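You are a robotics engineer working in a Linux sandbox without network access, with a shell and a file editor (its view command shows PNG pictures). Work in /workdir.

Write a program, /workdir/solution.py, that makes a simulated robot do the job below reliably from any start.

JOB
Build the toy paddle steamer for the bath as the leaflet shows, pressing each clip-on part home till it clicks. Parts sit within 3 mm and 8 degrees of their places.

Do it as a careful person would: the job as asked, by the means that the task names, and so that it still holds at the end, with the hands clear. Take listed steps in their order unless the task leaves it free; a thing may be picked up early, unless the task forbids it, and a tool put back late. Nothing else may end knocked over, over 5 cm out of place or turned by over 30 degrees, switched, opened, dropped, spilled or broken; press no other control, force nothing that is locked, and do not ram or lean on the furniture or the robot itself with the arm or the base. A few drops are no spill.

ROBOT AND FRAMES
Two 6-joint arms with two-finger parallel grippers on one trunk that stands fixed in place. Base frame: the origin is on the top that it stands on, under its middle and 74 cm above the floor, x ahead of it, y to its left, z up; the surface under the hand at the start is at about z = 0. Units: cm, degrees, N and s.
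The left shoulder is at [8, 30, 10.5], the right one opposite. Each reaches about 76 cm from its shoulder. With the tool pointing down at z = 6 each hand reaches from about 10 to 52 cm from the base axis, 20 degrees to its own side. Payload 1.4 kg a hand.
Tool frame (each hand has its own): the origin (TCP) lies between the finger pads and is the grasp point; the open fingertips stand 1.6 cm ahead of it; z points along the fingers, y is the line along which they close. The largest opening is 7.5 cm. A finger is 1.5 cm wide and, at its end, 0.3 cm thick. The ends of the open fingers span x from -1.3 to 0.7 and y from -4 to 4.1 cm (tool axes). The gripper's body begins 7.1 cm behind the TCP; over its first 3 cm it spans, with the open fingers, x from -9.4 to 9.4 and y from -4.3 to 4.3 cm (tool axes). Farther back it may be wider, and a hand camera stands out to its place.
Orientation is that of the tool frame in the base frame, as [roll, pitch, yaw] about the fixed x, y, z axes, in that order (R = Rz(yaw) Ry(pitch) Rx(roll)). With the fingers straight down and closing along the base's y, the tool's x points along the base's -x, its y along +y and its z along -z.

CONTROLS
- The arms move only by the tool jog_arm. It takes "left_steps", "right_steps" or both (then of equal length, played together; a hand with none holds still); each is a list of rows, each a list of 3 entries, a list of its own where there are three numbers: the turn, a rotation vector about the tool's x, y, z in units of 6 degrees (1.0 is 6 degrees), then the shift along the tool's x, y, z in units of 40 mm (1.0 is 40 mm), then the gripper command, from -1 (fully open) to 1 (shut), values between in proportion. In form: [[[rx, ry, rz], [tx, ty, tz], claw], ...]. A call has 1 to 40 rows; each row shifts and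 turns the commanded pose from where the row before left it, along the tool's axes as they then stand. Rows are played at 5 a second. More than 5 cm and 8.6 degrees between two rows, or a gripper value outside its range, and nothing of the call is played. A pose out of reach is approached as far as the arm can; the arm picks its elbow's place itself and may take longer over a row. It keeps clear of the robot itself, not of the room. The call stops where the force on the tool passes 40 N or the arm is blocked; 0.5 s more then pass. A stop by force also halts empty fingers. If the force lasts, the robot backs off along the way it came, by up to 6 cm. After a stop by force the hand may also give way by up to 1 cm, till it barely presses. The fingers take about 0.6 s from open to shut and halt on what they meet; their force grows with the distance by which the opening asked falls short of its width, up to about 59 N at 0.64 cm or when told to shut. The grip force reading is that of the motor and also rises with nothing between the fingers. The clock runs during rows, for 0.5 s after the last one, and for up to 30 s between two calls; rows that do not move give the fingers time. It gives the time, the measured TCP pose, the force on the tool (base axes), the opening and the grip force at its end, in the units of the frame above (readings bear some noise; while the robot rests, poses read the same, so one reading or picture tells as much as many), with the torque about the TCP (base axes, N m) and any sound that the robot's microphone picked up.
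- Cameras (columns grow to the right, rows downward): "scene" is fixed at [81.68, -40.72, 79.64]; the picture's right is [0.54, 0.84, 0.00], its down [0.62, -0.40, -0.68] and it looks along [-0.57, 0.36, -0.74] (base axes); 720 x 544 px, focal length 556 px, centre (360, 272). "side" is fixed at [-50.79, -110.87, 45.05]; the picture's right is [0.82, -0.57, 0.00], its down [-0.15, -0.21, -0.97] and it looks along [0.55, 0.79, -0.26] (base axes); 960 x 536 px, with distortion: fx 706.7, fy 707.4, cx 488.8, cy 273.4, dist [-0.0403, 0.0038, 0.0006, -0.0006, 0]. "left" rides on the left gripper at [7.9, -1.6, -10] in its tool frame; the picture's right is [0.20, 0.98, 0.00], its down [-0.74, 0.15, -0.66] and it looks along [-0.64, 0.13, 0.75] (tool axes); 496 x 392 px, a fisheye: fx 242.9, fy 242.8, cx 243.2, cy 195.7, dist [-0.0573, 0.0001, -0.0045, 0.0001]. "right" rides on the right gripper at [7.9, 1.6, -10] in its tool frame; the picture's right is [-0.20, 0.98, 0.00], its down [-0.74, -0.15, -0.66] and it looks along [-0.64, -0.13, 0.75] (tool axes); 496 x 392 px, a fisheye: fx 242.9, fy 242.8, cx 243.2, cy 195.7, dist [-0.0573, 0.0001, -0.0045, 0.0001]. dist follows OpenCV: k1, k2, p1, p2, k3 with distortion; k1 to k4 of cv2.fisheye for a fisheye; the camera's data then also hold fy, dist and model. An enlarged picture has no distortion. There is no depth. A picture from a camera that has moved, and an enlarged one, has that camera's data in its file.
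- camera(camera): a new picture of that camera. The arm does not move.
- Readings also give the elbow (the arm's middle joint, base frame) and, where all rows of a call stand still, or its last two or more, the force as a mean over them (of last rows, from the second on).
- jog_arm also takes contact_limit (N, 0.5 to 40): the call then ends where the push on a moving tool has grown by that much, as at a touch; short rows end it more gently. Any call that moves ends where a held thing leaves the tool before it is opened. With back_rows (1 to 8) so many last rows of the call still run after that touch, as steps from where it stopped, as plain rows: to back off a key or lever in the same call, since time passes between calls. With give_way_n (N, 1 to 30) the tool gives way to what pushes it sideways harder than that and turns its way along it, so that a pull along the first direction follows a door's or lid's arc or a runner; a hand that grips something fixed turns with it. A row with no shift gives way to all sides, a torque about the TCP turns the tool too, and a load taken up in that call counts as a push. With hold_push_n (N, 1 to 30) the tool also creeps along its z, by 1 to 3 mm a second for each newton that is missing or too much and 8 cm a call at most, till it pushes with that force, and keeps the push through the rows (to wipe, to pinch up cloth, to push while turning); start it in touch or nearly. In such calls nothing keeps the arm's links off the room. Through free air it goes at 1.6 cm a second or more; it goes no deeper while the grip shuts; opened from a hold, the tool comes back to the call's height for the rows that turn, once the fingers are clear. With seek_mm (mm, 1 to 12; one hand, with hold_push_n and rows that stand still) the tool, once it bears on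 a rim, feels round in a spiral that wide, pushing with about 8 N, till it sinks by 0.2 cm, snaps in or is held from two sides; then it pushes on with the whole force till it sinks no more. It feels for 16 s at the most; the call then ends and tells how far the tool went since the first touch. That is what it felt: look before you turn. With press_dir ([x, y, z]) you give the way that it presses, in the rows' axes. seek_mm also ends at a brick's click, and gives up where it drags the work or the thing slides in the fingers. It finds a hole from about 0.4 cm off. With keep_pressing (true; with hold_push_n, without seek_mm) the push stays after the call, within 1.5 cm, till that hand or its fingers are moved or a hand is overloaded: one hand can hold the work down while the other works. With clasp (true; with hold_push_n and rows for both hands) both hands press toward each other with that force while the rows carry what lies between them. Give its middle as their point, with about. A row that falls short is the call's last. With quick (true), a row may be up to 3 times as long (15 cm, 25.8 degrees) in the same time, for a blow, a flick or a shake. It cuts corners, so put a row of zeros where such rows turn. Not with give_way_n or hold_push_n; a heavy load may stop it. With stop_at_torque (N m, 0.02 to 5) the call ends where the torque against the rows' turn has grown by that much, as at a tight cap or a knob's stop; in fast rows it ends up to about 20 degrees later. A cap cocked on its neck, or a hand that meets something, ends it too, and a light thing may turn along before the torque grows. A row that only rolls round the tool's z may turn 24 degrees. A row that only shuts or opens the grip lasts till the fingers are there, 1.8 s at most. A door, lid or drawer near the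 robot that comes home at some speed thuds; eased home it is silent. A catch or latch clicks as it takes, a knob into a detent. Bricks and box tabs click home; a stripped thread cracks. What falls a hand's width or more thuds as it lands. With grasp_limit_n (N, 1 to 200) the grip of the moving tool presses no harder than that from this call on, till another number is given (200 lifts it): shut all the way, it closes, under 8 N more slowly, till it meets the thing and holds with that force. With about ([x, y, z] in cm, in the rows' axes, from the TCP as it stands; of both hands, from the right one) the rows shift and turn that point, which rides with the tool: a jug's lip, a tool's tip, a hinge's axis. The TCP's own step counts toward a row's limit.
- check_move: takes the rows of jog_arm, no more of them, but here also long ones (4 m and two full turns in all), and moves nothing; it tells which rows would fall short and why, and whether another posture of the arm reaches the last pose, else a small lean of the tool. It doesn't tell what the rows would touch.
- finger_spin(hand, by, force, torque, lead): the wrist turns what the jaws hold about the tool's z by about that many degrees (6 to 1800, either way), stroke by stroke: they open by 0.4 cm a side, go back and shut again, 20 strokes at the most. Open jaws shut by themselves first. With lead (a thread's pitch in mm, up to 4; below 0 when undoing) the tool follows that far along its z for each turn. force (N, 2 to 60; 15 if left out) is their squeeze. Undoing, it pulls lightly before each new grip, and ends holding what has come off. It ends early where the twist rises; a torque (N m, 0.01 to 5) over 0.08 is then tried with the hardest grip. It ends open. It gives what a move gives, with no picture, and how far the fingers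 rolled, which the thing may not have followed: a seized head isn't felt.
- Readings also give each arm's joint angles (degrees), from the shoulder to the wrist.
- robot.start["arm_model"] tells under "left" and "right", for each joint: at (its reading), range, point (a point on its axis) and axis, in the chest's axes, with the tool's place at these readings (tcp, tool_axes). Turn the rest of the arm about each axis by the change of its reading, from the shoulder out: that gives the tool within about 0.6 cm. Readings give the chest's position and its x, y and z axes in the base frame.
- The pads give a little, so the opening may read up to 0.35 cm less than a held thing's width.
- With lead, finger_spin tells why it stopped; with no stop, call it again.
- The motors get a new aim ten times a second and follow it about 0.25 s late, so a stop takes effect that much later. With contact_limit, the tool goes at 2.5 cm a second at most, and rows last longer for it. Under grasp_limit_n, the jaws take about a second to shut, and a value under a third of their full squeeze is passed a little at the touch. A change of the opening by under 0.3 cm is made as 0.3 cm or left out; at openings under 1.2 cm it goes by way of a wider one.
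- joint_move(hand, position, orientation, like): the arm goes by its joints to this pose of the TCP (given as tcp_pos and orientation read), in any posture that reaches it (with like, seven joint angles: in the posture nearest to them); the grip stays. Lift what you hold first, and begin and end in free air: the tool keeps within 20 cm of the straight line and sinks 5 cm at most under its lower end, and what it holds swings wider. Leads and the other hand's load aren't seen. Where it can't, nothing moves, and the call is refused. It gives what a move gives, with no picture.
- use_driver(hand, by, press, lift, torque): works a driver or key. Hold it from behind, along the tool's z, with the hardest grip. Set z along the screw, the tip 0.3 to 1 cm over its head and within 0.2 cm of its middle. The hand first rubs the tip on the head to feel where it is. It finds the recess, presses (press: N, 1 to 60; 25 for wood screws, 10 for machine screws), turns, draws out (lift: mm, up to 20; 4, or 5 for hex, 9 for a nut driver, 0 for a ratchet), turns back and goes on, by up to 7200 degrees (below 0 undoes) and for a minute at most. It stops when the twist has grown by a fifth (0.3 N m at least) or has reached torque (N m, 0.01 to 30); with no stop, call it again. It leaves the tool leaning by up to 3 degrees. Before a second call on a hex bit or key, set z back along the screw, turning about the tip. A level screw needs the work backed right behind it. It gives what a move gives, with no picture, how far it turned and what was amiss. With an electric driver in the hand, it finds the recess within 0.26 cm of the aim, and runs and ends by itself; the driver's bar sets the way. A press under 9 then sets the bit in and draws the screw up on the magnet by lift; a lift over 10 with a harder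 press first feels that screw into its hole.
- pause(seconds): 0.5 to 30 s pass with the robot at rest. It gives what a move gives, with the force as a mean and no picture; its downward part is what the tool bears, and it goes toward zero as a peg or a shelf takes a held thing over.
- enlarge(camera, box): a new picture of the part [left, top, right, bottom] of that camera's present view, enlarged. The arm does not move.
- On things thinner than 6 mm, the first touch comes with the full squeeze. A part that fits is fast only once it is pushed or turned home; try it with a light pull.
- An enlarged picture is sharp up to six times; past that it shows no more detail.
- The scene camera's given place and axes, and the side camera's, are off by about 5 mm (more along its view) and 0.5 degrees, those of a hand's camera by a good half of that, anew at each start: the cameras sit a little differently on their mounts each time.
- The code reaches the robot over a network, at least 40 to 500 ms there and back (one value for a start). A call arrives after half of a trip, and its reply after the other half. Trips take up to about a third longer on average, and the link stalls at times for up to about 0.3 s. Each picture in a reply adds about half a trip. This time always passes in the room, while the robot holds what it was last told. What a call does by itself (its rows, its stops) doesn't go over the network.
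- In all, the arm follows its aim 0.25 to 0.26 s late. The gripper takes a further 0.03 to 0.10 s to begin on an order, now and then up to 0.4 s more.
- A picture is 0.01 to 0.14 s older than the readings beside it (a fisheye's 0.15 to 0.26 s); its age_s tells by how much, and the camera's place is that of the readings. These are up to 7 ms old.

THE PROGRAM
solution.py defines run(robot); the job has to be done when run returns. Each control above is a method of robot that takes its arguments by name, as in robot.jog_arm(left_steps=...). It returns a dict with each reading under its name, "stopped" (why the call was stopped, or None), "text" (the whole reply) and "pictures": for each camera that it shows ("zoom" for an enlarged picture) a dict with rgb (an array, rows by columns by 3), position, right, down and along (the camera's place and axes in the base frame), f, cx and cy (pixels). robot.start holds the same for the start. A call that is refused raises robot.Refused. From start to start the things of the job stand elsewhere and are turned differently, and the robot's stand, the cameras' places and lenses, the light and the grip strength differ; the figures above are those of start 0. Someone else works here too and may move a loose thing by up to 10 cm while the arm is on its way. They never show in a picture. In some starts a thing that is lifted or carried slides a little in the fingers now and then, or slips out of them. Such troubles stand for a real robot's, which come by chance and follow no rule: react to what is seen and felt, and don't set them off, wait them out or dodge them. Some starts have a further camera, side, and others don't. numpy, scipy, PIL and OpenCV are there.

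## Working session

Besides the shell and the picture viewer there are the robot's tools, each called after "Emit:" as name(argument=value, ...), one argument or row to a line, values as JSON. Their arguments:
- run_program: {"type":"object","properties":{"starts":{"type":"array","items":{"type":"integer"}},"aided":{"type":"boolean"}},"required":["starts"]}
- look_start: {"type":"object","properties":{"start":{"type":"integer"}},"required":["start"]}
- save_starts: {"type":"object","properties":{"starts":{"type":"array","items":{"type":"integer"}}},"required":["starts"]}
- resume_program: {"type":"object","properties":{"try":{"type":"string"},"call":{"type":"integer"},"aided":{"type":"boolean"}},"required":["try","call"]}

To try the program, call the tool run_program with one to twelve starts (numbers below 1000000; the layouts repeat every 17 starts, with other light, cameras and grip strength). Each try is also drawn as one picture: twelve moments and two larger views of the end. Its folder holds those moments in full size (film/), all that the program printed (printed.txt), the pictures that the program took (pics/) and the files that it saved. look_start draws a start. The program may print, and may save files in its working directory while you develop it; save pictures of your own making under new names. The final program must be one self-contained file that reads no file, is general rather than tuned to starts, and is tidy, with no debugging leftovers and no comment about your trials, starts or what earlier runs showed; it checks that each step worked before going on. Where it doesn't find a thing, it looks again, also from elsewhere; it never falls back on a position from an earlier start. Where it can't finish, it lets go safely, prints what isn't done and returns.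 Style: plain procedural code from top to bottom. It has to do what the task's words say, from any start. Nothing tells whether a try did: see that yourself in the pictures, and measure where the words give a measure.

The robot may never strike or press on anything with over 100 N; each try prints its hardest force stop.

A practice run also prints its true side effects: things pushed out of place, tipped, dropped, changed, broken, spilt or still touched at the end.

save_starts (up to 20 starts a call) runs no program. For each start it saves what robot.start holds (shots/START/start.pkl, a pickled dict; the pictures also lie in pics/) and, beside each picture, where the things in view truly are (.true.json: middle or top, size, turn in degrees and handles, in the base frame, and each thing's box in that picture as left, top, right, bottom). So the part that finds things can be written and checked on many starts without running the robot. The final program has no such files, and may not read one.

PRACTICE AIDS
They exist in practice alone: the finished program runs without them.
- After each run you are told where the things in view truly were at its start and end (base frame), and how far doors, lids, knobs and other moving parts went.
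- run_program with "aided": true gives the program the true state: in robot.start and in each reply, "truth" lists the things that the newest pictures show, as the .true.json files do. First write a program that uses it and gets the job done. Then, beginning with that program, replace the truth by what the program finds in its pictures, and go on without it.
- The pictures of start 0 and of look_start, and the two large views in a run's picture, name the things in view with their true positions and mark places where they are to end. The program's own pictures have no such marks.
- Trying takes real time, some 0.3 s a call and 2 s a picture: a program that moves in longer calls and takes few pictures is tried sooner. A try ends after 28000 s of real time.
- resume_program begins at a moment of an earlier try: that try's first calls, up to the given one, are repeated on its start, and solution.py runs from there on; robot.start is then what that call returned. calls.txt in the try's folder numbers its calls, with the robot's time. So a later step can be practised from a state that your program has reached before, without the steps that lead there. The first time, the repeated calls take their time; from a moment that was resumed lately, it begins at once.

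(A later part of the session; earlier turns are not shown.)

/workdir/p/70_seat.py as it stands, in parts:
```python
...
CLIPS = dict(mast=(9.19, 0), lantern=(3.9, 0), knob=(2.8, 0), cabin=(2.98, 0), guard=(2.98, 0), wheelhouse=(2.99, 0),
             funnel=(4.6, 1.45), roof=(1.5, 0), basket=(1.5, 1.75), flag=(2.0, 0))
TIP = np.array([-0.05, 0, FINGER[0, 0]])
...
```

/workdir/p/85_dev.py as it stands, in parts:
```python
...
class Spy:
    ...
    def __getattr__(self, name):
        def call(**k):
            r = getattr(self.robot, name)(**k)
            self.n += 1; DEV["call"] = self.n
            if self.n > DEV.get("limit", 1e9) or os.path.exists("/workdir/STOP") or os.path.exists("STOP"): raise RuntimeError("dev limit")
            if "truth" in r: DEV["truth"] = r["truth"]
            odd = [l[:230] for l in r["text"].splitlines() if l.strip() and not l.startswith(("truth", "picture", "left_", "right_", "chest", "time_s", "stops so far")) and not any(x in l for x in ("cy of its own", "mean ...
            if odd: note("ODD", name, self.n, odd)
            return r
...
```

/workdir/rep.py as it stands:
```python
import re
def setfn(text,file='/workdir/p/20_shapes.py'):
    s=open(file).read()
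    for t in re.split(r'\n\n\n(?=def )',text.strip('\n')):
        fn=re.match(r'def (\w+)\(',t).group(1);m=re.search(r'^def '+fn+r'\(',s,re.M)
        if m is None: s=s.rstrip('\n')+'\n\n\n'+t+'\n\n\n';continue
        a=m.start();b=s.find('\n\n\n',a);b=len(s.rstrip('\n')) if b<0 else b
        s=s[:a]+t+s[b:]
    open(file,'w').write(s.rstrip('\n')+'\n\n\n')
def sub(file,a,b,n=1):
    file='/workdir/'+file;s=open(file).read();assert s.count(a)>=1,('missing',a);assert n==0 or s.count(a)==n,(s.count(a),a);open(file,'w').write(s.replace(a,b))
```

```bash
cd /workdir && python sm.py 029
```

```text
== 029_start1
   109 motor: P3 STOP@109 STOP@114 STOP@118 STOP@122 STOP@125 STOP@126 STOP@127 STOP@128 STOP@129 STOP@131 g STOP@132 STOP@133 STOP@138 STOP@141 STOP@144 STOP@146 STOP@147 STOP@149 STOP@150 STO
   159 ballast: STOP@159 P5s STOP@165 STOP@174 P5s STOP@180 STOP@190 STOP@193 P5s STOP@199 STOP@208 P5 STOP@214 STOP@220 STOP@224 STOP@226 STOP@227 STOP@228 STOP@229 STOP@230 g STOP@232 STOP@23
   307 shaft: P3 STOP@310 STOP@313 STOP@318 STOP@320 STOP@321 STOP@322 STOP@324 g STOP@325 STOP@326 STOP@330 STOP@334 STOP@337 STOP@339 STOP@340 STOP@341 STOP@342 STOP@343 STOP@344 STOP@347 STO
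   355 deck: P3 STOP@355 STOP@363 STOP@369 STOP@373 STOP@376 STOP@377 STOP@378 STOP@379 g STOP@381 STOP@382 STOP@385 STOP@389 STOP@392 STOP@394 STOP@395 STOP@396 m STOP@397 STOP@400 STOP@403 ST
   426 mast: P2 STOP@426 STOP@431 STOP@435 STOP@439 STOP@442 STOP@443 STOP@444 STOP@445 STOP@446 STOP@447 g STOP@448 STOP@450 STOP@453 STOP@457 STOP@460 STOP@462 STOP@463 STOP@464 STOP@465 STOP
   477 lantern: P7s STOP@477 STOP@489 STOP@494 STOP@498 STOP@500 STOP@501 STOP@502 STOP@504 g STOP@505 STOP@506 STOP@510 STOP@515 STOP@516 STOP@517 STOP@518 STOP@519 STOP@520 STOP@521 STOP@522 
   598 barrel: P4 STOP@602 STOP@606 STOP@610 STOP@612 STOP@613 STOP@614 STOP@616 g STOP@617 STOP@618 STOP@623 STOP@627 STOP@630 STOP@632 STOP@633 STOP@634 STOP@635 STOP@639 STOP@641 STOP@643 ST
   648 knob: P11s STOP@648 STOP@658 STOP@661 STOP@663 STOP@664 STOP@666 STOP@667 g STOP@668 STOP@669 STOP@673 STOP@677 STOP@678 STOP@679 STOP@680 STOP@681 STOP@682 STOP@683 STOP@684 STOP@686 P8
   872 cabin: P2 STOP@872 STOP@880 STOP@884 STOP@887 STOP@889 STOP@890 STOP@892 STOP@893 STOP@894 STOP@895 g STOP@897 STOP@898 STOP@902 STOP@906 STOP@909 STOP@911 STOP@912 STOP@913 STOP@914 STO
   927 guard: P6s P6s STOP@927 STOP@937 STOP@941 STOP@944 STOP@946 STOP@947 STOP@949 STOP@950 g STOP@952 STOP@953 STOP@959 STOP@963 STOP@964 STOP@965 STOP@966 STOP@967 STOP@968 STOP@969 STOP@97
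   1021 guard: P6s STOP@1021 STOP@1033 STOP@1035 STOP@1038 STOP@1041 STOP@1042 STOP@1043 STOP@1044 g STOP@1046 STOP@1047 STOP@1055 STOP@1057 LOST-guar STOP@1061 STOP@1067 P2 STOP@1072 STOP@1079
   1128 wheelhouse: P2 STOP@1128 STOP@1135 STOP@1139 STOP@1142 STOP@1143 STOP@1144 STOP@1145 STOP@1146 STOP@1147 g STOP@1149 STOP@1150 STOP@1155 STOP@1159 STOP@1162 STOP@1165 STOP@1167 STOP@116
   1183 funnel: P8 P3 STOP@1183 STOP@1191 STOP@1195 STOP@1197 STOP@1198 STOP@1199 STOP@1201 g STOP@1202 STOP@1203 STOP@1211 STOP@1214 STOP@1217 STOP@1219 m STOP@1220 STOP@1223 STOP@1226 STOP@12
   1250 funnel: P9 STOP@1250 STOP@1261 STOP@1264 STOP@1267 STOP@1269 STOP@1271 STOP@1272 STOP@1273 STOP@1274 STOP@1275 g STOP@1276 STOP@1277 STOP@1283 STOP@1287 STOP@1290 STOP@1292 STOP@1293 ST
   1308 ring: P5 STOP@1308 STOP@1315 STOP@1318 STOP@1321 STOP@1323 STOP@1324 STOP@1325 STOP@1327 g STOP@1328 STOP@1329 STOP@1334 STOP@1338 STOP@1341 STOP@1343 STOP@1344 STOP@1345 STOP@1346 STOP
   1360 ring: NP STOP@1360 STOP@1369 P5 STOP@1373 STOP@1381 STOP@1384 STOP@1386 STOP@1387 STOP@1388 STOP@1390 g STOP@1391 STOP@1392 STOP@1398 STOP@1401 STOP@1404 STOP@1406 STOP@1408 STOP@1409 S
   1421 roof: P4 STOP@1421 STOP@1431 STOP@1435 STOP@1438 STOP@1441 STOP@1443 STOP@1445 STOP@1446 STOP@1447 g STOP@1448 STOP@1450 STOP@1454 STOP@1458 STOP@1461 STOP@1463 STOP@1464 STOP@1465 STOP
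   1475 basket: P5s STOP@1475 STOP@1483 STOP@1489 STOP@1493 STOP@1495 STOP@1496 STOP@1497 STOP@1499 g STOP@1500 STOP@1501 STOP@1505 STOP@1509 STOP@1510 STOP@1511 STOP@1512 STOP@1513 STOP@1514 S
   1796 flag: P4 STOP@1796 STOP@1802 STOP@1806 STOP@1809 STOP@1811 STOP@1812 STOP@1814 STOP@1815 g STOP@1816 STOP@1818 STOP@1822 STOP@1826 STOP@1829 STOP@1832 STOP@1834 STOP@1835 STOP@1836 STOP
== 029_start3
   104 motor: P3 STOP@104 STOP@108 STOP@113 NP STOP@117 NP STOP@152 NP STOP@189 NP STOP@227 FAIL STOP@266 STOP@302
== 029_start6
   93 motor: P2 STOP@93 STOP@96 STOP@99 STOP@103 STOP@105 STOP@106 STOP@107 STOP@108 g STOP@110 STOP@111 STOP@116 STOP@119 STOP@122 STOP@125 STOP@128 STOP@129 STOP@130 STOP@131 STOP@132 STOP@13
   141 ballast: STOP@141 P5 STOP@147 STOP@152 STOP@155 STOP@157 STOP@158 STOP@159 STOP@160 g STOP@161 STOP@162 STOP@167 STOP@170 STOP@172 STOP@175 STOP@177 STOP@178 STOP@179 m STOP@180 STOP@181
   203 shaft: P3 STOP@203 STOP@207 STOP@210 STOP@212 STOP@213 STOP@214 STOP@215 g STOP@217 STOP@217 STOP@221 STOP@224 STOP@226 STOP@229 STOP@230 STOP@231 STOP@232 STOP@233 STOP@234 STOP@235 STO
   294 deck: P3 STOP@294 STOP@297 STOP@300 STOP@302 STOP@303 STOP@304 STOP@305 g STOP@306 STOP@307 STOP@313 STOP@316 STOP@318 STOP@321 STOP@323 STOP@324 m STOP@325 STOP@327 STOP@329 STOP@332 ST
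   487 mast: P2 STOP@487 STOP@492 STOP@495 STOP@498 STOP@499 STOP@500 STOP@501 STOP@503 g STOP@504 STOP@505 STOP@508 STOP@511 STOP@514 STOP@515 STOP@516 STOP@517 STOP@518 STOP@519 STOP@521 SNAP
   527 lantern: P4 STOP@527 STOP@533 STOP@538 STOP@541 STOP@544 STOP@546 STOP@547 STOP@548 STOP@549 g STOP@551 STOP@552 STOP@556 STOP@559 STOP@562 STOP@563 STOP@564 STOP@565 STOP@566 STOP@567 S
   578 barrel: P5 STOP@578 STOP@585 STOP@588 STOP@591 STOP@592 STOP@593 STOP@594 STOP@596 g STOP@597 STOP@598 STOP@602 STOP@605 STOP@608 STOP@611 STOP@612 STOP@613 STOP@614 STOP@615 STOP@619 ST
   625 knob: P9 STOP@625 STOP@631 STOP@634 STOP@637 STOP@638 STOP@639 STOP@640 STOP@642 g STOP@643 STOP@644 STOP@650 STOP@653 STOP@656 STOP@658 STOP@658 STOP@659 STOP@660 STOP@661 STOP@661 STOP
   678 cabin: P2 STOP@678 STOP@686 STOP@692 STOP@695 STOP@698 STOP@700 STOP@701 STOP@702 STOP@703 g STOP@704 STOP@705 STOP@709 STOP@712 STOP@715 STOP@717 STOP@718 STOP@719 STOP@720 STOP@721 STO
   731 guard: P7 P9s STOP@731 STOP@740 STOP@743 STOP@745 STOP@746 STOP@747 STOP@748 G! STOP@749 STOP@750 P7 P10s STOP@752 STOP@758 STOP@761 STOP@763 STOP@765 STOP@766 STOP@767 STOP@768 g STOP@7
   879 guard: P9 STOP@879 STOP@887 STOP@890 STOP@892 STOP@893 STOP@894 STOP@895 g STOP@896 STOP@897 STOP@903 STOP@907 STOP@909 STOP@912 STOP@914 STOP@914 STOP@915 STOP@916 STOP@917 STOP@920 SNA
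   928 wheelhouse: P2 STOP@928 STOP@934 STOP@937 STOP@940 STOP@942 STOP@943 STOP@943 STOP@945 g STOP@946 STOP@947 STOP@952 STOP@955 STOP@956 STOP@957 STOP@958 STOP@959 STOP@960 STOP@962 STOP@96
   971 funnel: P6s P5 STOP@971 STOP@982 STOP@985 STOP@988 STOP@990 STOP@991 STOP@992 STOP@992 STOP@994 g STOP@995 STOP@996 STOP@1005 STOP@1006 STOP@1010 STOP@1012 STOP@1015 STOP@1018 STOP@1020 
   1045 funnel: P6s STOP@1045 STOP@1056 STOP@1059 STOP@1062 STOP@1063 STOP@1064 STOP@1065 STOP@1067 g STOP@1068 STOP@1070 STOP@1076 STOP@1078 STOP@1079 STOP@1080 STOP@1081 STOP@1082 STOP@1082 S
   1144 ring: P6 P5 STOP@1144 STOP@1152 STOP@1155 STOP@1157 STOP@1158 STOP@1159 STOP@1161 g STOP@1162 STOP@1163 STOP@1168 STOP@1171 STOP@1174 STOP@1176 STOP@1178 STOP@1179 STOP@1180 STOP@1181 S
   1192 ring: P5 STOP@1192 STOP@1199 STOP@1201 STOP@1204 STOP@1206 STOP@1207 STOP@1208 STOP@1209 STOP@1210 g STOP@1211 STOP@1212 STOP@1221 STOP@1224 STOP@1227 STOP@1229 STOP@1231 STOP@1232 STOP
   1243 roof: P4 STOP@1243 STOP@1252 STOP@1255 STOP@1258 STOP@1260 STOP@1261 STOP@1262 STOP@1263 STOP@1264 STOP@1265 g STOP@1266 STOP@1267 STOP@1271 STOP@1274 STOP@1277 STOP@1279 STOP@1281 STOP
   1293 basket: P3 STOP@1293 STOP@1300 STOP@1303 STOP@1305 STOP@1307 STOP@1308 STOP@1309 STOP@1311 g STOP@1312 STOP@1313 STOP@1317 STOP@1320 STOP@1322 STOP@1324 STOP@1325 STOP@1326 STOP@1327 ST
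   1515 flag: P15s P15s STOP@1515 STOP@1530 STOP@1535 STOP@1538 STOP@1541 STOP@1543 STOP@1544 STOP@1545 STOP@1546 STOP@1547 g STOP@1548 STOP@1549 STOP@1557 STOP@1560 STOP@1563 STOP@1565 STOP@15
== 029_start8
   94 motor: P3 STOP@94 STOP@98 STOP@103 STOP@106 STOP@109 STOP@110 STOP@111 STOP@111 STOP@112 STOP@113 g STOP@115 PB STOP@116 STOP@120 STOP@123 STOP@124 STOP@124 STOP@125 STOP@126 STOP@127 STO
   178 ballast: STOP@178 STOP@185 NP STOP@189 STOP@198 NP STOP@206 STOP@214 NP STOP@223 STOP@227 NP STOP@232 STOP@238 STOP@246 STOP@257 FAIL
   260 shaft: P3 STOP@260 STOP@267 STOP@271 STOP@273 STOP@274 STOP@275 STOP@276 g STOP@277 STOP@278 STOP@282 STOP@285 STOP@288 STOP@291 STOP@292 STOP@293 STOP@294 STOP@295 STOP@296 STOP@297 STO
   587 deck: P3 STOP@587 STOP@590 STOP@594 STOP@596 STOP@597 STOP@598 STOP@599 STOP@600 g STOP@601 STOP@602 STOP@608 STOP@611 STOP@613 STOP@615 STOP@616 m STOP@617 STOP@619 STOP@622 STOP@624 ST
   641 mast: P2 STOP@641 STOP@646 STOP@649 STOP@652 STOP@655 STOP@656 STOP@657 STOP@658 g STOP@660 STOP@661 STOP@664 STOP@667 STOP@670 STOP@673 STOP@674 STOP@675 STOP@676 STOP@677 STOP@678 STOP
   689 lantern: P7 STOP@689 STOP@697 STOP@701 STOP@704 STOP@707 STOP@709 STOP@710 STOP@711 STOP@712 G! STOP@713 STOP@715 P9 STOP@716 STOP@720 STOP@723 STOP@724 STOP@726 STOP@726 STOP@728 G! STO
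   1038 barrel: STOP@1038 STOP@1043 STOP@1049 STOP@1053 P4 STOP@1062 STOP@1072 STOP@1077 STOP@1081 STOP@1083 STOP@1084 STOP@1085 STOP@1086 g STOP@1088 STOP@1089 STOP@1093 STOP@1096 STOP@1099 ST
   1119 knob: P11s STOP@1119 STOP@1128 STOP@1132 STOP@1134 STOP@1135 STOP@1135 STOP@1137 G! STOP@1138 STOP@1140 P9s STOP@1141 STOP@1143 STOP@1146 STOP@1148 STOP@1149 STOP@1150 STOP@1151 G! STOP
   1418 cabin: P2 STOP@1418 STOP@1424 STOP@1427 STOP@1431 STOP@1433 STOP@1434 STOP@1435 STOP@1436 g STOP@1437 STOP@1438 STOP@1446 STOP@1449 STOP@1452 STOP@1454 STOP@1457 STOP@1459 STOP@1460 STO
   1473 guard: P3 STOP@1473 STOP@1477 STOP@1481 STOP@1483 STOP@1484 STOP@1485 STOP@1486 g STOP@1488 PB STOP@1489 STOP@1494 STOP@1497 STOP@1498 STOP@1499 STOP@1500 STOP@1500 STOP@1502 P3 STOP@15
   1556 guard: NP STOP@1556 STOP@1563 NP STOP@1569 STOP@1578 NP STOP@1583 NP STOP@1589 STOP@1593 FAIL STOP@1600 STOP@1609
== 029_start9
   144 motor: P2 STOP@144 STOP@150 STOP@155 STOP@158 STOP@159 STOP@160 STOP@161 STOP@162 g STOP@163 STOP@165 STOP@170 STOP@174 STOP@177 STOP@178 STOP@180 STOP@181 STOP@182 STOP@185 STOP@186 STO
   191 ballast: STOP@191 NP STOP@199 STOP@209 NP STOP@213 STOP@221 NP STOP@226 STOP@234 NP STOP@240 STOP@247 STOP@256 STOP@266 FAIL
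   270 shaft: P3 STOP@270 STOP@278 STOP@282 STOP@285 STOP@286 STOP@287 STOP@289 g STOP@291 STOP@292 STOP@295 STOP@299 STOP@302 STOP@304 STOP@305 STOP@306 STOP@308 STOP@309 STOP@310 STOP@311 STO
   380 deck: P3 STOP@380 STOP@386 STOP@390 STOP@393 STOP@394 STOP@395 STOP@396 g STOP@398 STOP@399 STOP@406 STOP@410 STOP@413 STOP@416 STOP@418 STOP@419 m STOP@420 STOP@423 STOP@426 STOP@429 ST
   456 mast: P2 STOP@459 STOP@462 STOP@467 STOP@470 STOP@471 STOP@472 STOP@473 STOP@474 STOP@476 g STOP@477 STOP@478 STOP@482 STOP@486 STOP@489 STOP@492 STOP@494 STOP@495 STOP@496 STOP@498 STOP
   510 lantern: P7s STOP@510 STOP@522 STOP@528 STOP@531 STOP@535 STOP@537 STOP@538 STOP@539 STOP@540 STOP@542 g STOP@543 STOP@544 STOP@547 STOP@551 STOP@552 STOP@553 STOP@554 STOP@555 STOP@556 
   621 barrel: P4 STOP@621 STOP@628 STOP@633 STOP@636 STOP@638 STOP@639 STOP@640 STOP@642 g STOP@643 STOP@644 STOP@649 STOP@653 STOP@656 STOP@659 STOP@661 STOP@663 STOP@664 STOP@665 STOP@669 ST
   677 knob: P11s STOP@677 STOP@688 STOP@691 STOP@695 STOP@697 STOP@698 STOP@699 STOP@700 g STOP@702 STOP@703 STOP@708 STOP@711 STOP@712 STOP@713 STOP@714 STOP@715 STOP@716 STOP@717 STOP@720 P8
   780 cabin: P2 STOP@780 STOP@789 STOP@795 STOP@799 STOP@802 STOP@805 STOP@806 STOP@807 STOP@808 g STOP@809 STOP@811 STOP@815 STOP@819 STOP@822 STOP@824 STOP@825 STOP@827 STOP@828 STOP@829 STO
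   841 guard: P5 P10s STOP@841 STOP@849 STOP@853 STOP@855 STOP@856 STOP@857 STOP@859 G! STOP@860 STOP@862 LOST-guar STOP@863 STOP@867 P6s P10s STOP@876 STOP@891 STOP@897 STOP@900 STOP@902 STOP@
   1022 guard: P8 STOP@1022 STOP@1030 STOP@1034 STOP@1036 STOP@1037 STOP@1038 STOP@1039 STOP@1041 g STOP@1042 STOP@1043 STOP@1049 STOP@1053 STOP@1056 STOP@1058 STOP@1059 STOP@1060 STOP@1062 STO
   1075 wheelhouse: P2 STOP@1075 STOP@1081 STOP@1085 STOP@1088 STOP@1091 STOP@1092 STOP@1093 STOP@1094 STOP@1095 STOP@1097 g STOP@1098 STOP@1099 STOP@1104 STOP@1108 STOP@1111 STOP@1113 STOP@111
   1127 funnel: P6s P5s STOP@1127 P6s P6s STOP@1142 STOP@1159 STOP@1163 STOP@1165 STOP@1166 STOP@1167 STOP@1173 g STOP@1174 STOP@1176 STOP@1178 STOP@1182 STOP@1183 STOP@1184 STOP@1185 STOP@1186
   1252 funnel: P6s STOP@1252 STOP@1265 STOP@1268 STOP@1272 STOP@1274 STOP@1275 STOP@1276 STOP@1278 g STOP@1279 STOP@1280 STOP@1284 STOP@1287 STOP@1288 STOP@1289 STOP@1290 STOP@1291 STOP@1292 S
   1364 ring: P5 P5 STOP@1364 STOP@1373 STOP@1383 STOP@1386 STOP@1388 STOP@1389 STOP@1390 STOP@1392 g STOP@1393 STOP@1394 STOP@1399 STOP@1403 STOP@1406 STOP@1408 STOP@1410 STOP@1411 STOP@1412 S
   1425 ring: P5 STOP@1425 STOP@1433 STOP@1439 STOP@1443 STOP@1446 STOP@1448 STOP@1449 STOP@1450 STOP@1452 g STOP@1453 STOP@1454 STOP@1459 STOP@1463 STOP@1466 STOP@1469 STOP@1471 STOP@1472 STOP
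   1487 roof: P4 STOP@1487 STOP@1496 STOP@1500 STOP@1503 STOP@1505 STOP@1507 STOP@1508 STOP@1509 g STOP@1511 STOP@1512 STOP@1517 STOP@1520 STOP@1523 STOP@1527 STOP@1529 STOP@1530 STOP@1531 STOP
   1544 basket: P5 STOP@1544 STOP@1552 STOP@1555 STOP@1559 STOP@1561 STOP@1562 STOP@1563 STOP@1564 STOP@1566 g STOP@1567 STOP@1568 STOP@1574 STOP@1577 STOP@1581 STOP@1583 STOP@1584 STOP@1585 ST
   1824 flag: P4 STOP@1824 STOP@1830 STOP@1834 STOP@1837 STOP@1839 STOP@1840 STOP@1842 STOP@1843 g STOP@1844 STOP@1845 STOP@1850 STOP@1854 STOP@1858 STOP@1861 STOP@1863 STOP@1864 STOP@1865 STOP
```

View /workdir/runs/029_start1/film.png

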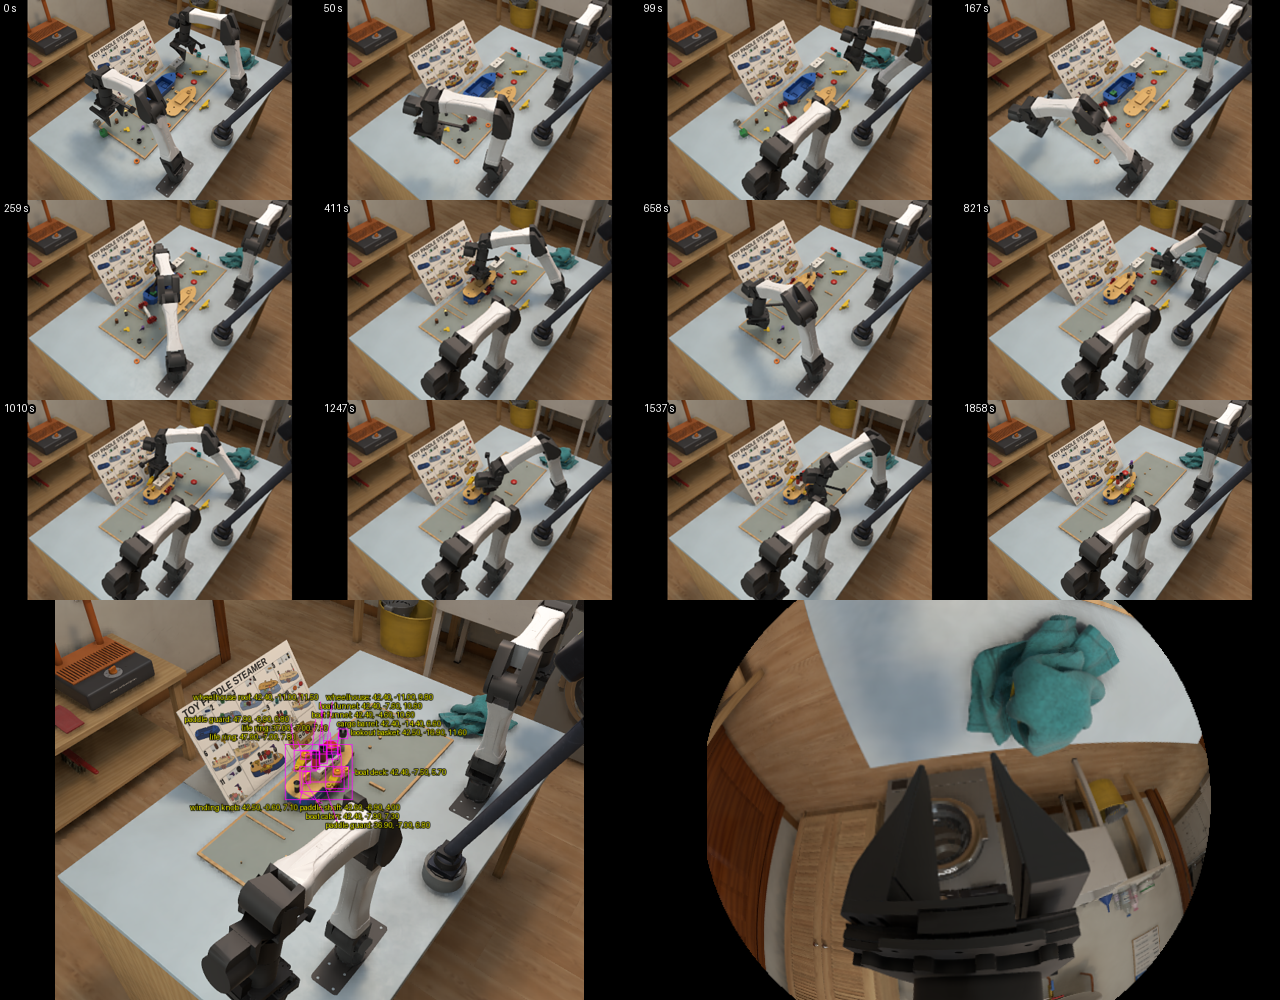

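```bash
cd /workdir && grep -h "ODD" runs/029_start*/log.txt | sed 's/.*ODD//' | sed 's/[-0-9.]\+/#/g' | cut -c1-200 | sort | uniq -c | sort -rn | head -14; cat sm.py; cat lg.sh
```

```text
   1985  jog_arm # ["right joints allow a turn about the tool's z of: [#, #]"]
   1018  jog_arm # ["left joints allow a turn about the tool's z of: [#, #]"]
     30  jog_arm # ["right joints allow a turn about the tool's z of: [#, #]", 'heard: snap']
      6  jog_arm # ["left joints allow a turn about the tool's z of: [#, #]", 'heard: snap']
      4  jog_arm # ["right joints allow a turn about the tool's z of: [#, #]", 'the right tool went since the first touch: [#, #, #]', 'stopped in row # (right hand): it sank and bears again, or is held from 
      2  jog_arm # ["left joints allow a turn about the tool's z of: [#, #]", 'the left tool went since the first touch: [#, #, #]']
      1  jog_arm # ["right joints allow a turn about the tool's z of: [#, #]", 'stopped in row # (right hand): the held thing left the tool; the commanded pose is now the measured one']
      1  jog_arm # ["left joints allow a turn about the tool's z of: [#, #]", 'stopped in row # (left hand): the held thing left the tool; the commanded pose is now the measured one']
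      1  jog_arm # ["left joints allow a turn about the tool's z of: [#, #]", 'stopped in row # (left hand): the force on the tool passed its limit at # N (the readings are from after the stop); the commanded
# sm.py RUN [starts]: one line per step
import sys,glob,re
for d in sorted(glob.glob('/workdir/runs/%s_start*'%sys.argv[1]),key=lambda d:int(d.split('start')[1])):
    if sys.argv[2:] and d.split('start')[1] not in sys.argv[2:]: continue
    print('==',d.split('/')[-1]);cur=None;out=[]
    for l in open(d+'/log.txt'):
        m=re.match(r'\s*([\d.]+) #(\d+) c\d+ (.*)',l)
        if not m: continue
        t,n,x=float(m[1]),int(m[2]),m[3].strip()
        if x.startswith('STEP'): cur=['%d %s:'%(t,x.split()[2])];out.append(cur)
        if cur is None: continue
        if x.startswith('plan '): w=x.split();cur.append(('P' if w[1] in cur[0] else 'p'+w[1][:4])+'%.0f'%float(w[9])+('' if ' end 0 ' in x else 's'))
        elif x.startswith('MISS'): cur.append('m')
        elif x.startswith('SEEK'): cur.append('S')
        elif x.startswith('LOST'): cur.append('LOST-'+x.split()[1][:4])
        elif x.startswith('BLOCKED'): cur.append('BLK')
        elif x.startswith('NO PLAN'): cur.append('NP')
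        elif x.startswith('PUT BACK'): cur.append('PB')
        elif x.startswith('closed'): cur.append('g' if abs(float(x.split()[2])-float(x.split()[4]))<.35 else 'G!')
        elif x.startswith('IS ON'): cur.append('on?')
        elif x.startswith('press plan'): cur.append('PRESS')
        elif x.startswith('RESULT'): cur.append('OK' if 'True' in x else 'FAIL')
        elif x.startswith('Traceback'): cur.append('CRASH')
        elif x.startswith('ODD'):
            if 'snap' in x: cur.append('SNAP')
            if 'pop' in x and 'heard: pop' in x: cur.append('POP')
            if 'out of reach' in x: cur.append('oor')
            if 'thud' in x: cur.append('THUD')
            if not x.endswith('None'): cur.append('STOP@%d'%t)
    for c in out:
        c=' '.join(c);print('  ',c[:190])
#!/bin/bash
# lg.sh RUN from to [extra -v pattern]
f=$(ls -d runs/*$1 | tail -1)/log.txt
awk -v a=${2:-0} -v b=${3:-99999} '$1+0>=a && $1+0<=b' $f | grep -v "ODD jog_arm [0-9]* ..stops so far[^,]*, the hardest at [0-9]* N.. ..stops so far.. None\|  pic \|rested\|candidate\|travel.*short 0\|travel.*short [1-9]${4:+\|$4}" | sed -E 's/ c[0-9]+ / /; s/\[ +/[/g; s/  +/ /g' | cut -c1-${W:-170}
```

```bash
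cd /workdir && cat > e.py <<'E'
from rep import *
sub('p/85_dev.py','("cy of its own", "mean force"))','("cy of its own", "mean force", "joints allow"))')
sub('sm.py',"if not x.endswith('None'): cur.append('STOP@%d'%t)","if 'passed its limit' in x or 'blocked' in x: cur.append('STOP@%d'%t)\n            if 'left the tool' in x: cur.append('SLIP')")
sub('sm.py',"        elif x.startswith('LOST')","        elif x.startswith('DROPPED'): cur.append('DROP')\n        elif x.startswith('PUSH'): cur.append('PUSH')\n        elif x.startswith('TRAVEL CUT'): cur.append('cut')\n        elif x.startswith('allowed?') and 'short' in x: cur.append('na')\n        elif x.startswith('LOST')")
sub('sm.py',"'OK' if 'True' in x else 'FAIL'","'OK' if x.split()[2]=='True' else 'FAIL'")
sub('sm.py',"""    for c in out:
        c=' '.join(c);print('  ',c[:190])""","""    for c in out:
        s=' '.join(c)
        if not re.fullmatch(r'\\d+ \\w+: (P\\d+s? )+g (SNAP )?on\\? OK',s): print('  ',s[:200])""")
sub('lg.sh','grep -v "ODD jog_arm','grep -v "z of: .[-0-9., ]*.\\".$\\|ODD jog_arm')
E
python e.py; python sm.py 029
```

```text
== 029_start1
   159 ballast: P5s P5s P5s P5 g m S on? OK
   355 deck: P3 g m on? OK
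   477 lantern: P7s g P4 g m S SNAP on? OK
   648 knob: P11s g P8 NP P12s P12s P12s g P11s g P8 g SNAP on? OK
   927 guard: P6s P6s g P3 P6s g SNAP on? OK
   1021 guard: P6s g SLIP cut DROP LOST-guar P2 g SNAP on? OK
   1183 funnel: P8 P3 g m SNAP on? OK
   1360 ring: NP P5 g on? OK
   1475 basket: P5s g P2 g on? PRESS on? PRESS on? P2 g on? PRESS on? PRESS on? OK
== 029_start3
   104 motor: P3 NP NP NP NP FAIL
== 029_start6
   141 ballast: P5 g m on? OK
   203 shaft: P3 g on? LOST-shaf P2 g on? OK
   294 deck: P3 g m S m S m m S m PB P4 g on? OK
   731 guard: P7 P9s G! P7 P10s g PB P7s P10s g P3 P10s g SNAP on? OK
   971 funnel: P6s P5 g m SNAP on? OK
   1045 funnel: P6s g P4 g m SNAP on? OK
   1293 basket: P3 g on? PRESS on? PRESS on? P2 g on? PRESS on? PRESS on? OK
   1515 flag: P15s P15s g m m on? P6s g on? P2 g SNAP on? OK
== 029_start8
   94 motor: P3 g PB P2 g on? OK
   178 ballast: NP NP NP NP FAIL
   260 shaft: P3 g on? P2 g on? P2 g on? P2 g on? P2 g on? P2 g on? P2 g on? P2 g on? OK
   587 deck: P3 g m on? OK
   689 lantern: P7 G! P9 G! SLIP DROP LOST-lant P9 G! P7s G! P11 G! P7s P7s G! P9s G! P9s G! P11s STOP@876 G! P11s P11s P11s P11s P11s P11s G! P12s P12s P12s P12s P12s P12s P12s P12s P12s P12s P12s P12s 
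   1119 knob: P11s G! P9s G! P11s P11s P11s G! P12s P12s P12s G! P12s P12s P12s G! P12s P12s P12s G! P12s P12s P12s G! NP NP P14s P14s P14s g PB NP P14s P14s P14s G! NP P11s G! FAIL
   1473 guard: P3 g PB P3 g SNAP on? OK
   1556 guard: NP NP NP NP FAIL
== 029_start9
   191 ballast: NP NP NP NP FAIL
   270 shaft: P3 g on? P2 g on? OK
   380 deck: P3 g m S on? OK
   510 lantern: P7s g P4 g SNAP on? OK
   677 knob: P11s g P8 g SNAP on? OK
   841 guard: P5 P10s G! LOST-guar P6s P10s g P2 P10s g PB P2 P10s g SNAP on? OK
   1127 funnel: P6s P5s P6s P6s g P4 P6s g SNAP on? OK
   1252 funnel: P6s g P4 g SNAP on? OK
   1544 basket: P5 g on? PRESS on? PRESS on? P2 g on? PRESS on? PRESS on? OK
```

```bash
cd /workdir && sed -i 's/ basket=(1.5, 1.75),//' p/70_seat.py && grep -n "CLIPS = " -A1 p/70_seat.py; W=200 ./lg.sh 029_start3 100 200 | head -30; echo; W=200 ./lg.sh 029_start9 190 230 | head -30
```

```text
4:CLIPS = dict(mast=(9.19, 0), lantern=(3.9, 0), knob=(2.8, 0), cabin=(2.98, 0), guard=(2.98, 0), wheelhouse=(2.99, 0),
5-             funnel=(4.6, 1.45), roof=(1.5, 0), flag=(2.0, 0))
 100.1 #80 locate right reach 0.52 support 0.80 n 365 [-0.24 -0. -0.11] [-0.11 -0.08 -0.02] chi 1.9
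 100.1 #80 lead mast 0.60 [30.79 -35.16 5.49]
 104.0 #82 locate right reach 0.47 support 0.82 n 638 [-0.12 0.08 -0.07] [-0.09 -0.1 0.02] chi 1.1
 104.0 #83 identify [30.79 -35.16 5.49] [('mast', '0.74')]
 104.0 #83 saved w00.pkl call 83
 104.0 #83 STEP 0 motor rss ['191376', '146260']
 104.0 #83 plan motor take 0.93 (best 0.82) put 1.69 total 2.62 (seat best 1.13) h 0 g 4 150 0 end 0 1 [41.68 4.51 1.4 ] 1.00
 108.7 #85 allowed? every row is in reach
 113.9 #87 locate left reach 0.49 support 0.86 n 1044 [0.16 0.18 0.21] [0.03 0.12 -0.15] chi 3.8
 113.9 #88 refit motor support 0.70 n 691 [-0.79 -0. -0.38] [0.04 -0.06 -0. ]
 113.9 #88 off [-0.43 -0.24 2.49] gap 1.50 spare 2.2 True
 117.7 #90 refit motor support 0.63 n 594 [-21.38 95.24 0.1 ] [0.8 0.05 -1.21]
 117.7 #90 NO PLAN motor
 152.2 #92 locate left reach 0.50 support 0.81 n 345 [-0.01 -0.21 0.06] [0.1 -0.09 0.07] chi 1.3
 152.2 #93 locate left reach 0.13 support 0.80 n 342 [-0.02 -0.21 0.16] [0.09 0.05 0.01] chi 26.8
 152.2 #94 refit motor support 0.64 n 679 [0.17 2.74 1.92] [0.04 0.05 -0.41]
 152.2 #94 NO PLAN motor
 189.8 #96 locate left reach 0.48 support 0.81 n 761 [-0.24 -0.09 -0.02] [-0.03 0.06 -0.01] chi 1.7
 189.8 #97 locate left reach 0.10 support 0.81 n 759 [-0.01 -0.01 -0. ] [-0. 0. 0.] chi 0.0
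 189.8 #98 refit motor support 0.61 n 611 [0.28 -0.96 -1.99] [-0.04 0.07 0.23]
 189.8 #98 NO PLAN motor

 191.9 #154 locate left reach 0.42 support 0.80 n 537 [-0.38 -0.34 -0.06] [0.21 -0.3 -0.01] chi 12.4
 191.9 #155 refit motor support 0.80 n 476 [0.81 0.5 0.5 ] [-0.04 0.18 0.09]
 191.9 #155 IS ON? motor 0.80 free 0.80 colour 0.70 [0.42 0.25 0.39] [-0.04 0.13 0.01] True False
 191.9 #155 RESULT motor True fast False 0 0
 191.9 #155 saved w01.pkl call 155
 191.9 #155 STEP 1 ballast rss ['193124', '181528']
 199.2 #157 locate left reach 0.46 support 0.82 n 650 [-0.23 -0.06 -0.22] [-0.11 -0.04 0.08] chi 2.8
 199.2 #158 refit ballast support 0.86 n 310 [-0.43 -0.17 0.2 ] [-0.13 -0.24 -1.72]
 199.2 #159 ballast sides [(0.87, 1.0), (0.7, -0.02), (0.84, -0.02)] [0.05 0.09 0.99]
 199.2 #160 refit ballast support 0.87 n 367 [-0.03 -0.14 0.04] [0. 0.01 -0. ]
 199.2 #160 NO PLAN ballast
 209.3 #162 locate left reach 0.44 support 0.82 n 231 [0.2 0.09 0.05] [-0.09 0.07 -0.02] chi 1.4
 209.3 #163 locate left reach 0.12 support 0.82 n 234 [0.07 0.05 0.01] [-0.01 -0.01 -0.01] chi 0.9
 209.3 #164 refit ballast support 0.55 n 602 [4.75 0.24 0.16] [0.11 -0.3 0.56]
 213.4 #166 locate left reach 0.43 support 0.67 n 343 [0.41 0.31 0.17] [-0.11 0.23 0.05] chi 7.7
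 213.4 #167 refit ballast support 0.76 n 339 [-0.77 0.27 -0.15] [0.04 0.7 0.03]
 213.4 #168 ballast sides [(0.77, 1.0), (0.48, 0.04), (0.62, 0.0)] [-0.1 -0.09 0.99]
 213.4 #169 refit ballast support 0.78 n 385 [-0.34 -0.36 -0.03] [0.01 -0.02 0.03]
 213.4 #169 NO PLAN ballast
 221.2 #171 locate left reach 0.43 support 0.78 n 530 [-0.17 0.12 -0.05] [-0.13 0.05 -0.03] chi 2.3
 221.2 #172 locate left reach 0.10 support 0.78 n 534 [-0.01 0. 0.01] [-0.01 0.01 -0. ] chi 0.3
 221.2 #173 refit ballast support 0.74 n 478 [-1.1 2.86 -0.57] [0.15 -0.4 0.74]
 226.7 #175 locate left reach 0.44 support 0.84 n 590 [-0.18 -0.06 -0.02] [-0.03 0.1 0.1 ] chi 2.3
 226.7 #176 refit ballast support 0.87 n 314 [-0.63 -0.34 0.29] [-0.23 -0.03 -1.61]
 226.7 #177 ballast sides [(0.88, 1.0), (0.76, -0.0), (0.7, -0.0)] [0.05 0.07 1. ]
 226.7 #178 refit ballast support 0.88 n 371 [-0.11 -0.21 0.03] [0.01 -0.01 -0.03]
 226.7 #178 NO PLAN ballast
```

```bash
cd /workdir && grep -n "#15[89] \|#160 \|#164 " runs/029_start9/log.txt | cut -c1-150; grep "#88 \|#90 \|#94 " runs/029_start3/log.txt | cut -c1-150; cat pics.py; sed -n '/^def ballast_shape/,/^def /p' p/20_shapes.py
```

```text
430: 199.2 #158 c27 refit ballast support 0.86 n 310 [-0.43 -0.17  0.2 ] [-0.13 -0.24 -1.72]
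431: 199.2 #158 c27    pic 88 refit_ballast
432: 199.2 #158 c27    rested ballast 0.10 0.70 free 0.86 depth -7.96%
433: 199.2 #158 c27    rested ballast 3 0.74 free 0.86 depth -8.09%
434: 199.2 #159 c27    ballast sides [(0.87, 1.0), (0.7, -0.02), (0.84, -0.02)] [0.05 0.09 0.99]
435: 199.2 #160 c27 refit ballast support 0.87 n 367 [-0.03 -0.14  0.04] [ 0.    0.01 -0.  ]
436: 199.2 #160 c27    pic 89 refit_ballast
437: 199.2 #160 c27    rested ballast 0.10 0.73 free 0.87 depth -7.98%
438: 199.2 #160 c27    rested ballast 3 0.44 free 0.87 depth -8.07%
439: 199.2 #160 c28 NO PLAN ballast
440: 199.2 #160 c28 travel left [-13.78  18.64  -3.79  70.96  -0.08  93.44] 1 short 0.40
446: 209.3 #164 c29 refit ballast support 0.55 n 602 [4.75 0.24 0.16] [ 0.11 -0.3   0.56]
447: 209.3 #164 c29    pic 92 refit_ballast
448: 209.3 #164 c29    rested ballast 0.10 0.40 free 0.55 depth -6.37%
449: 209.3 #164 c29    rested ballast 3 0.40 free 0.55 depth -6.75%
450: 209.3 #164 c29 travel left [-29.8   32.02 -13.96  79.89  23.32  74.89] 1 short 0.40
 113.9 #88 c19 refit motor support 0.70 n 691 [-0.79 -0.   -0.38] [ 0.04 -0.06 -0.  ]
 113.9 #88 c19    pic 54 refit_motor
 113.9 #88 c19    rested motor 0.10 0.62 free 0.70 depth 0.28%
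 113.9 #88 c19    off [-0.43 -0.24  2.49] gap 1.50 spare 2.2 True
 117.7 #90 c19 refit motor support 0.63 n 594 [-21.38  95.24   0.1 ] [ 0.8   0.05 -1.21]
 117.7 #90 c19    pic 55 refit_motor
 117.7 #90 c19    rested motor 0.10 0.52 free 0.63 depth -0.42%
 117.7 #90 c19    rested motor 3 0.62 free 0.63 depth 0.32%
 117.7 #90 c52 NO PLAN motor
 117.7 #90 c52 travel left [ -8.03  28.58 -19.77  68.18   0.46  94.39] 1 short 0.40
 152.2 #94 c52 refit motor support 0.64 n 679 [0.17 2.74 1.92] [ 0.04  0.05 -0.41]
 152.2 #94 c52    pic 58 refit_motor
 152.2 #94 c52    rested motor 0.10 0.41 free 0.64 depth -1.85%
 152.2 #94 c52    rested motor 3 0.51 free 0.64 depth -1.78%
 152.2 #94 c86 NO PLAN motor
 152.2 #94 c86 travel left [  2.92  28.32 -18.73  67.3   -2.24 -95.17] 1 short 0.40
# pics.py RUN n1 n2 ... [-c cols] [-s size]: sheet of debug pictures -> v/s.jpg
import sys,glob,cv2,numpy as np
a=sys.argv[1:];cols=4;size=400
if '-c' in a: i=a.index('-c');cols=int(a[i+1]);del a[i:i+2]
if '-s' in a: i=a.index('-s');size=int(a[i+1]);del a[i:i+2]
ims=[];run=None
for x in a:
    if '_' in x: run=glob.glob('/workdir/runs/*'+x)[-1];continue
    for n in (range(int(x.split('-')[0]),int(x.split('-')[1])+1) if '-' in x else [int(x)]):
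        for f in glob.glob(run+'/d/%03d_*.jpg'%n):
            im=cv2.resize(cv2.imread(f),(size,size),interpolation=cv2.INTER_AREA);t=f.split('/')[-1][:-4]
            cv2.putText(im,t,(3,14),0,.45,(0,0,0),3);cv2.putText(im,t,(3,14),0,.45,(0,255,255),1);ims.append(im)
while len(ims)%cols and len(ims)>cols: ims.append(0*ims[0])
cv2.imwrite('/workdir/v/s.jpg',np.vstack([np.hstack(ims[i:i+cols]) for i in range(0,len(ims),cols)]),[1,88])
def ballast_shape():
    return [box(-1.29, 1.29, -1.29, 1.29, 0, 2.385, "steel")]


def shaft_shape():
```

```bash
cd /workdir && python pics.py 029_start9 88 92 029_start3 54 55 58 029_start8 $(grep -A1 "refit ballast" runs/029_start8/log.txt | grep "pic" | awk '{print $5}' | sed -n '1p;3p;4p') -c 4 -s 360; W=150 ./lg.sh 029_start8 178 215 | grep "ballast"
```

```text
 178.4 #153 STEP 1 ballast rss ['192552', '175704']
 189.2 #157 refit ballast support 0.89 n 323 [0.5 0.43 -0.97] [0.13 -0.41 -1.07]
 189.2 #158 ballast sides [(0.88, 1.0), (0.69, 0.01), (0.85, -0.01)] [0.01 0.08 1. ]
 189.2 #159 refit ballast support 0.89 n 302 [-1.67 0.15 0.02] [-0.01 -0.03 0.02]
 189.2 #159 NO PLAN ballast
 198.0 #164 refit ballast support 0.57 n 604 [-4.87 7.01 -1.08] [-0.25 0.21 0.74]
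 206.1 #167 refit ballast support 0.89 n 272 [5.42 -7.82 1.07] [0.22 -0.18 -0.68]
 206.1 #168 ballast sides [(0.89, 1.0), (0.75, 0.01), (0.85, -0.01)] [0.03 0.07 1. ]
 206.1 #169 refit ballast support 0.88 n 391 [0.69 0.07 -0.05] [0. 0.01 -0.02]
 206.1 #169 NO PLAN ballast
 214.9 #174 refit ballast support 0.58 n 602 [3.76 2.62 0.38] [-0.6 0.47 0.32]
```

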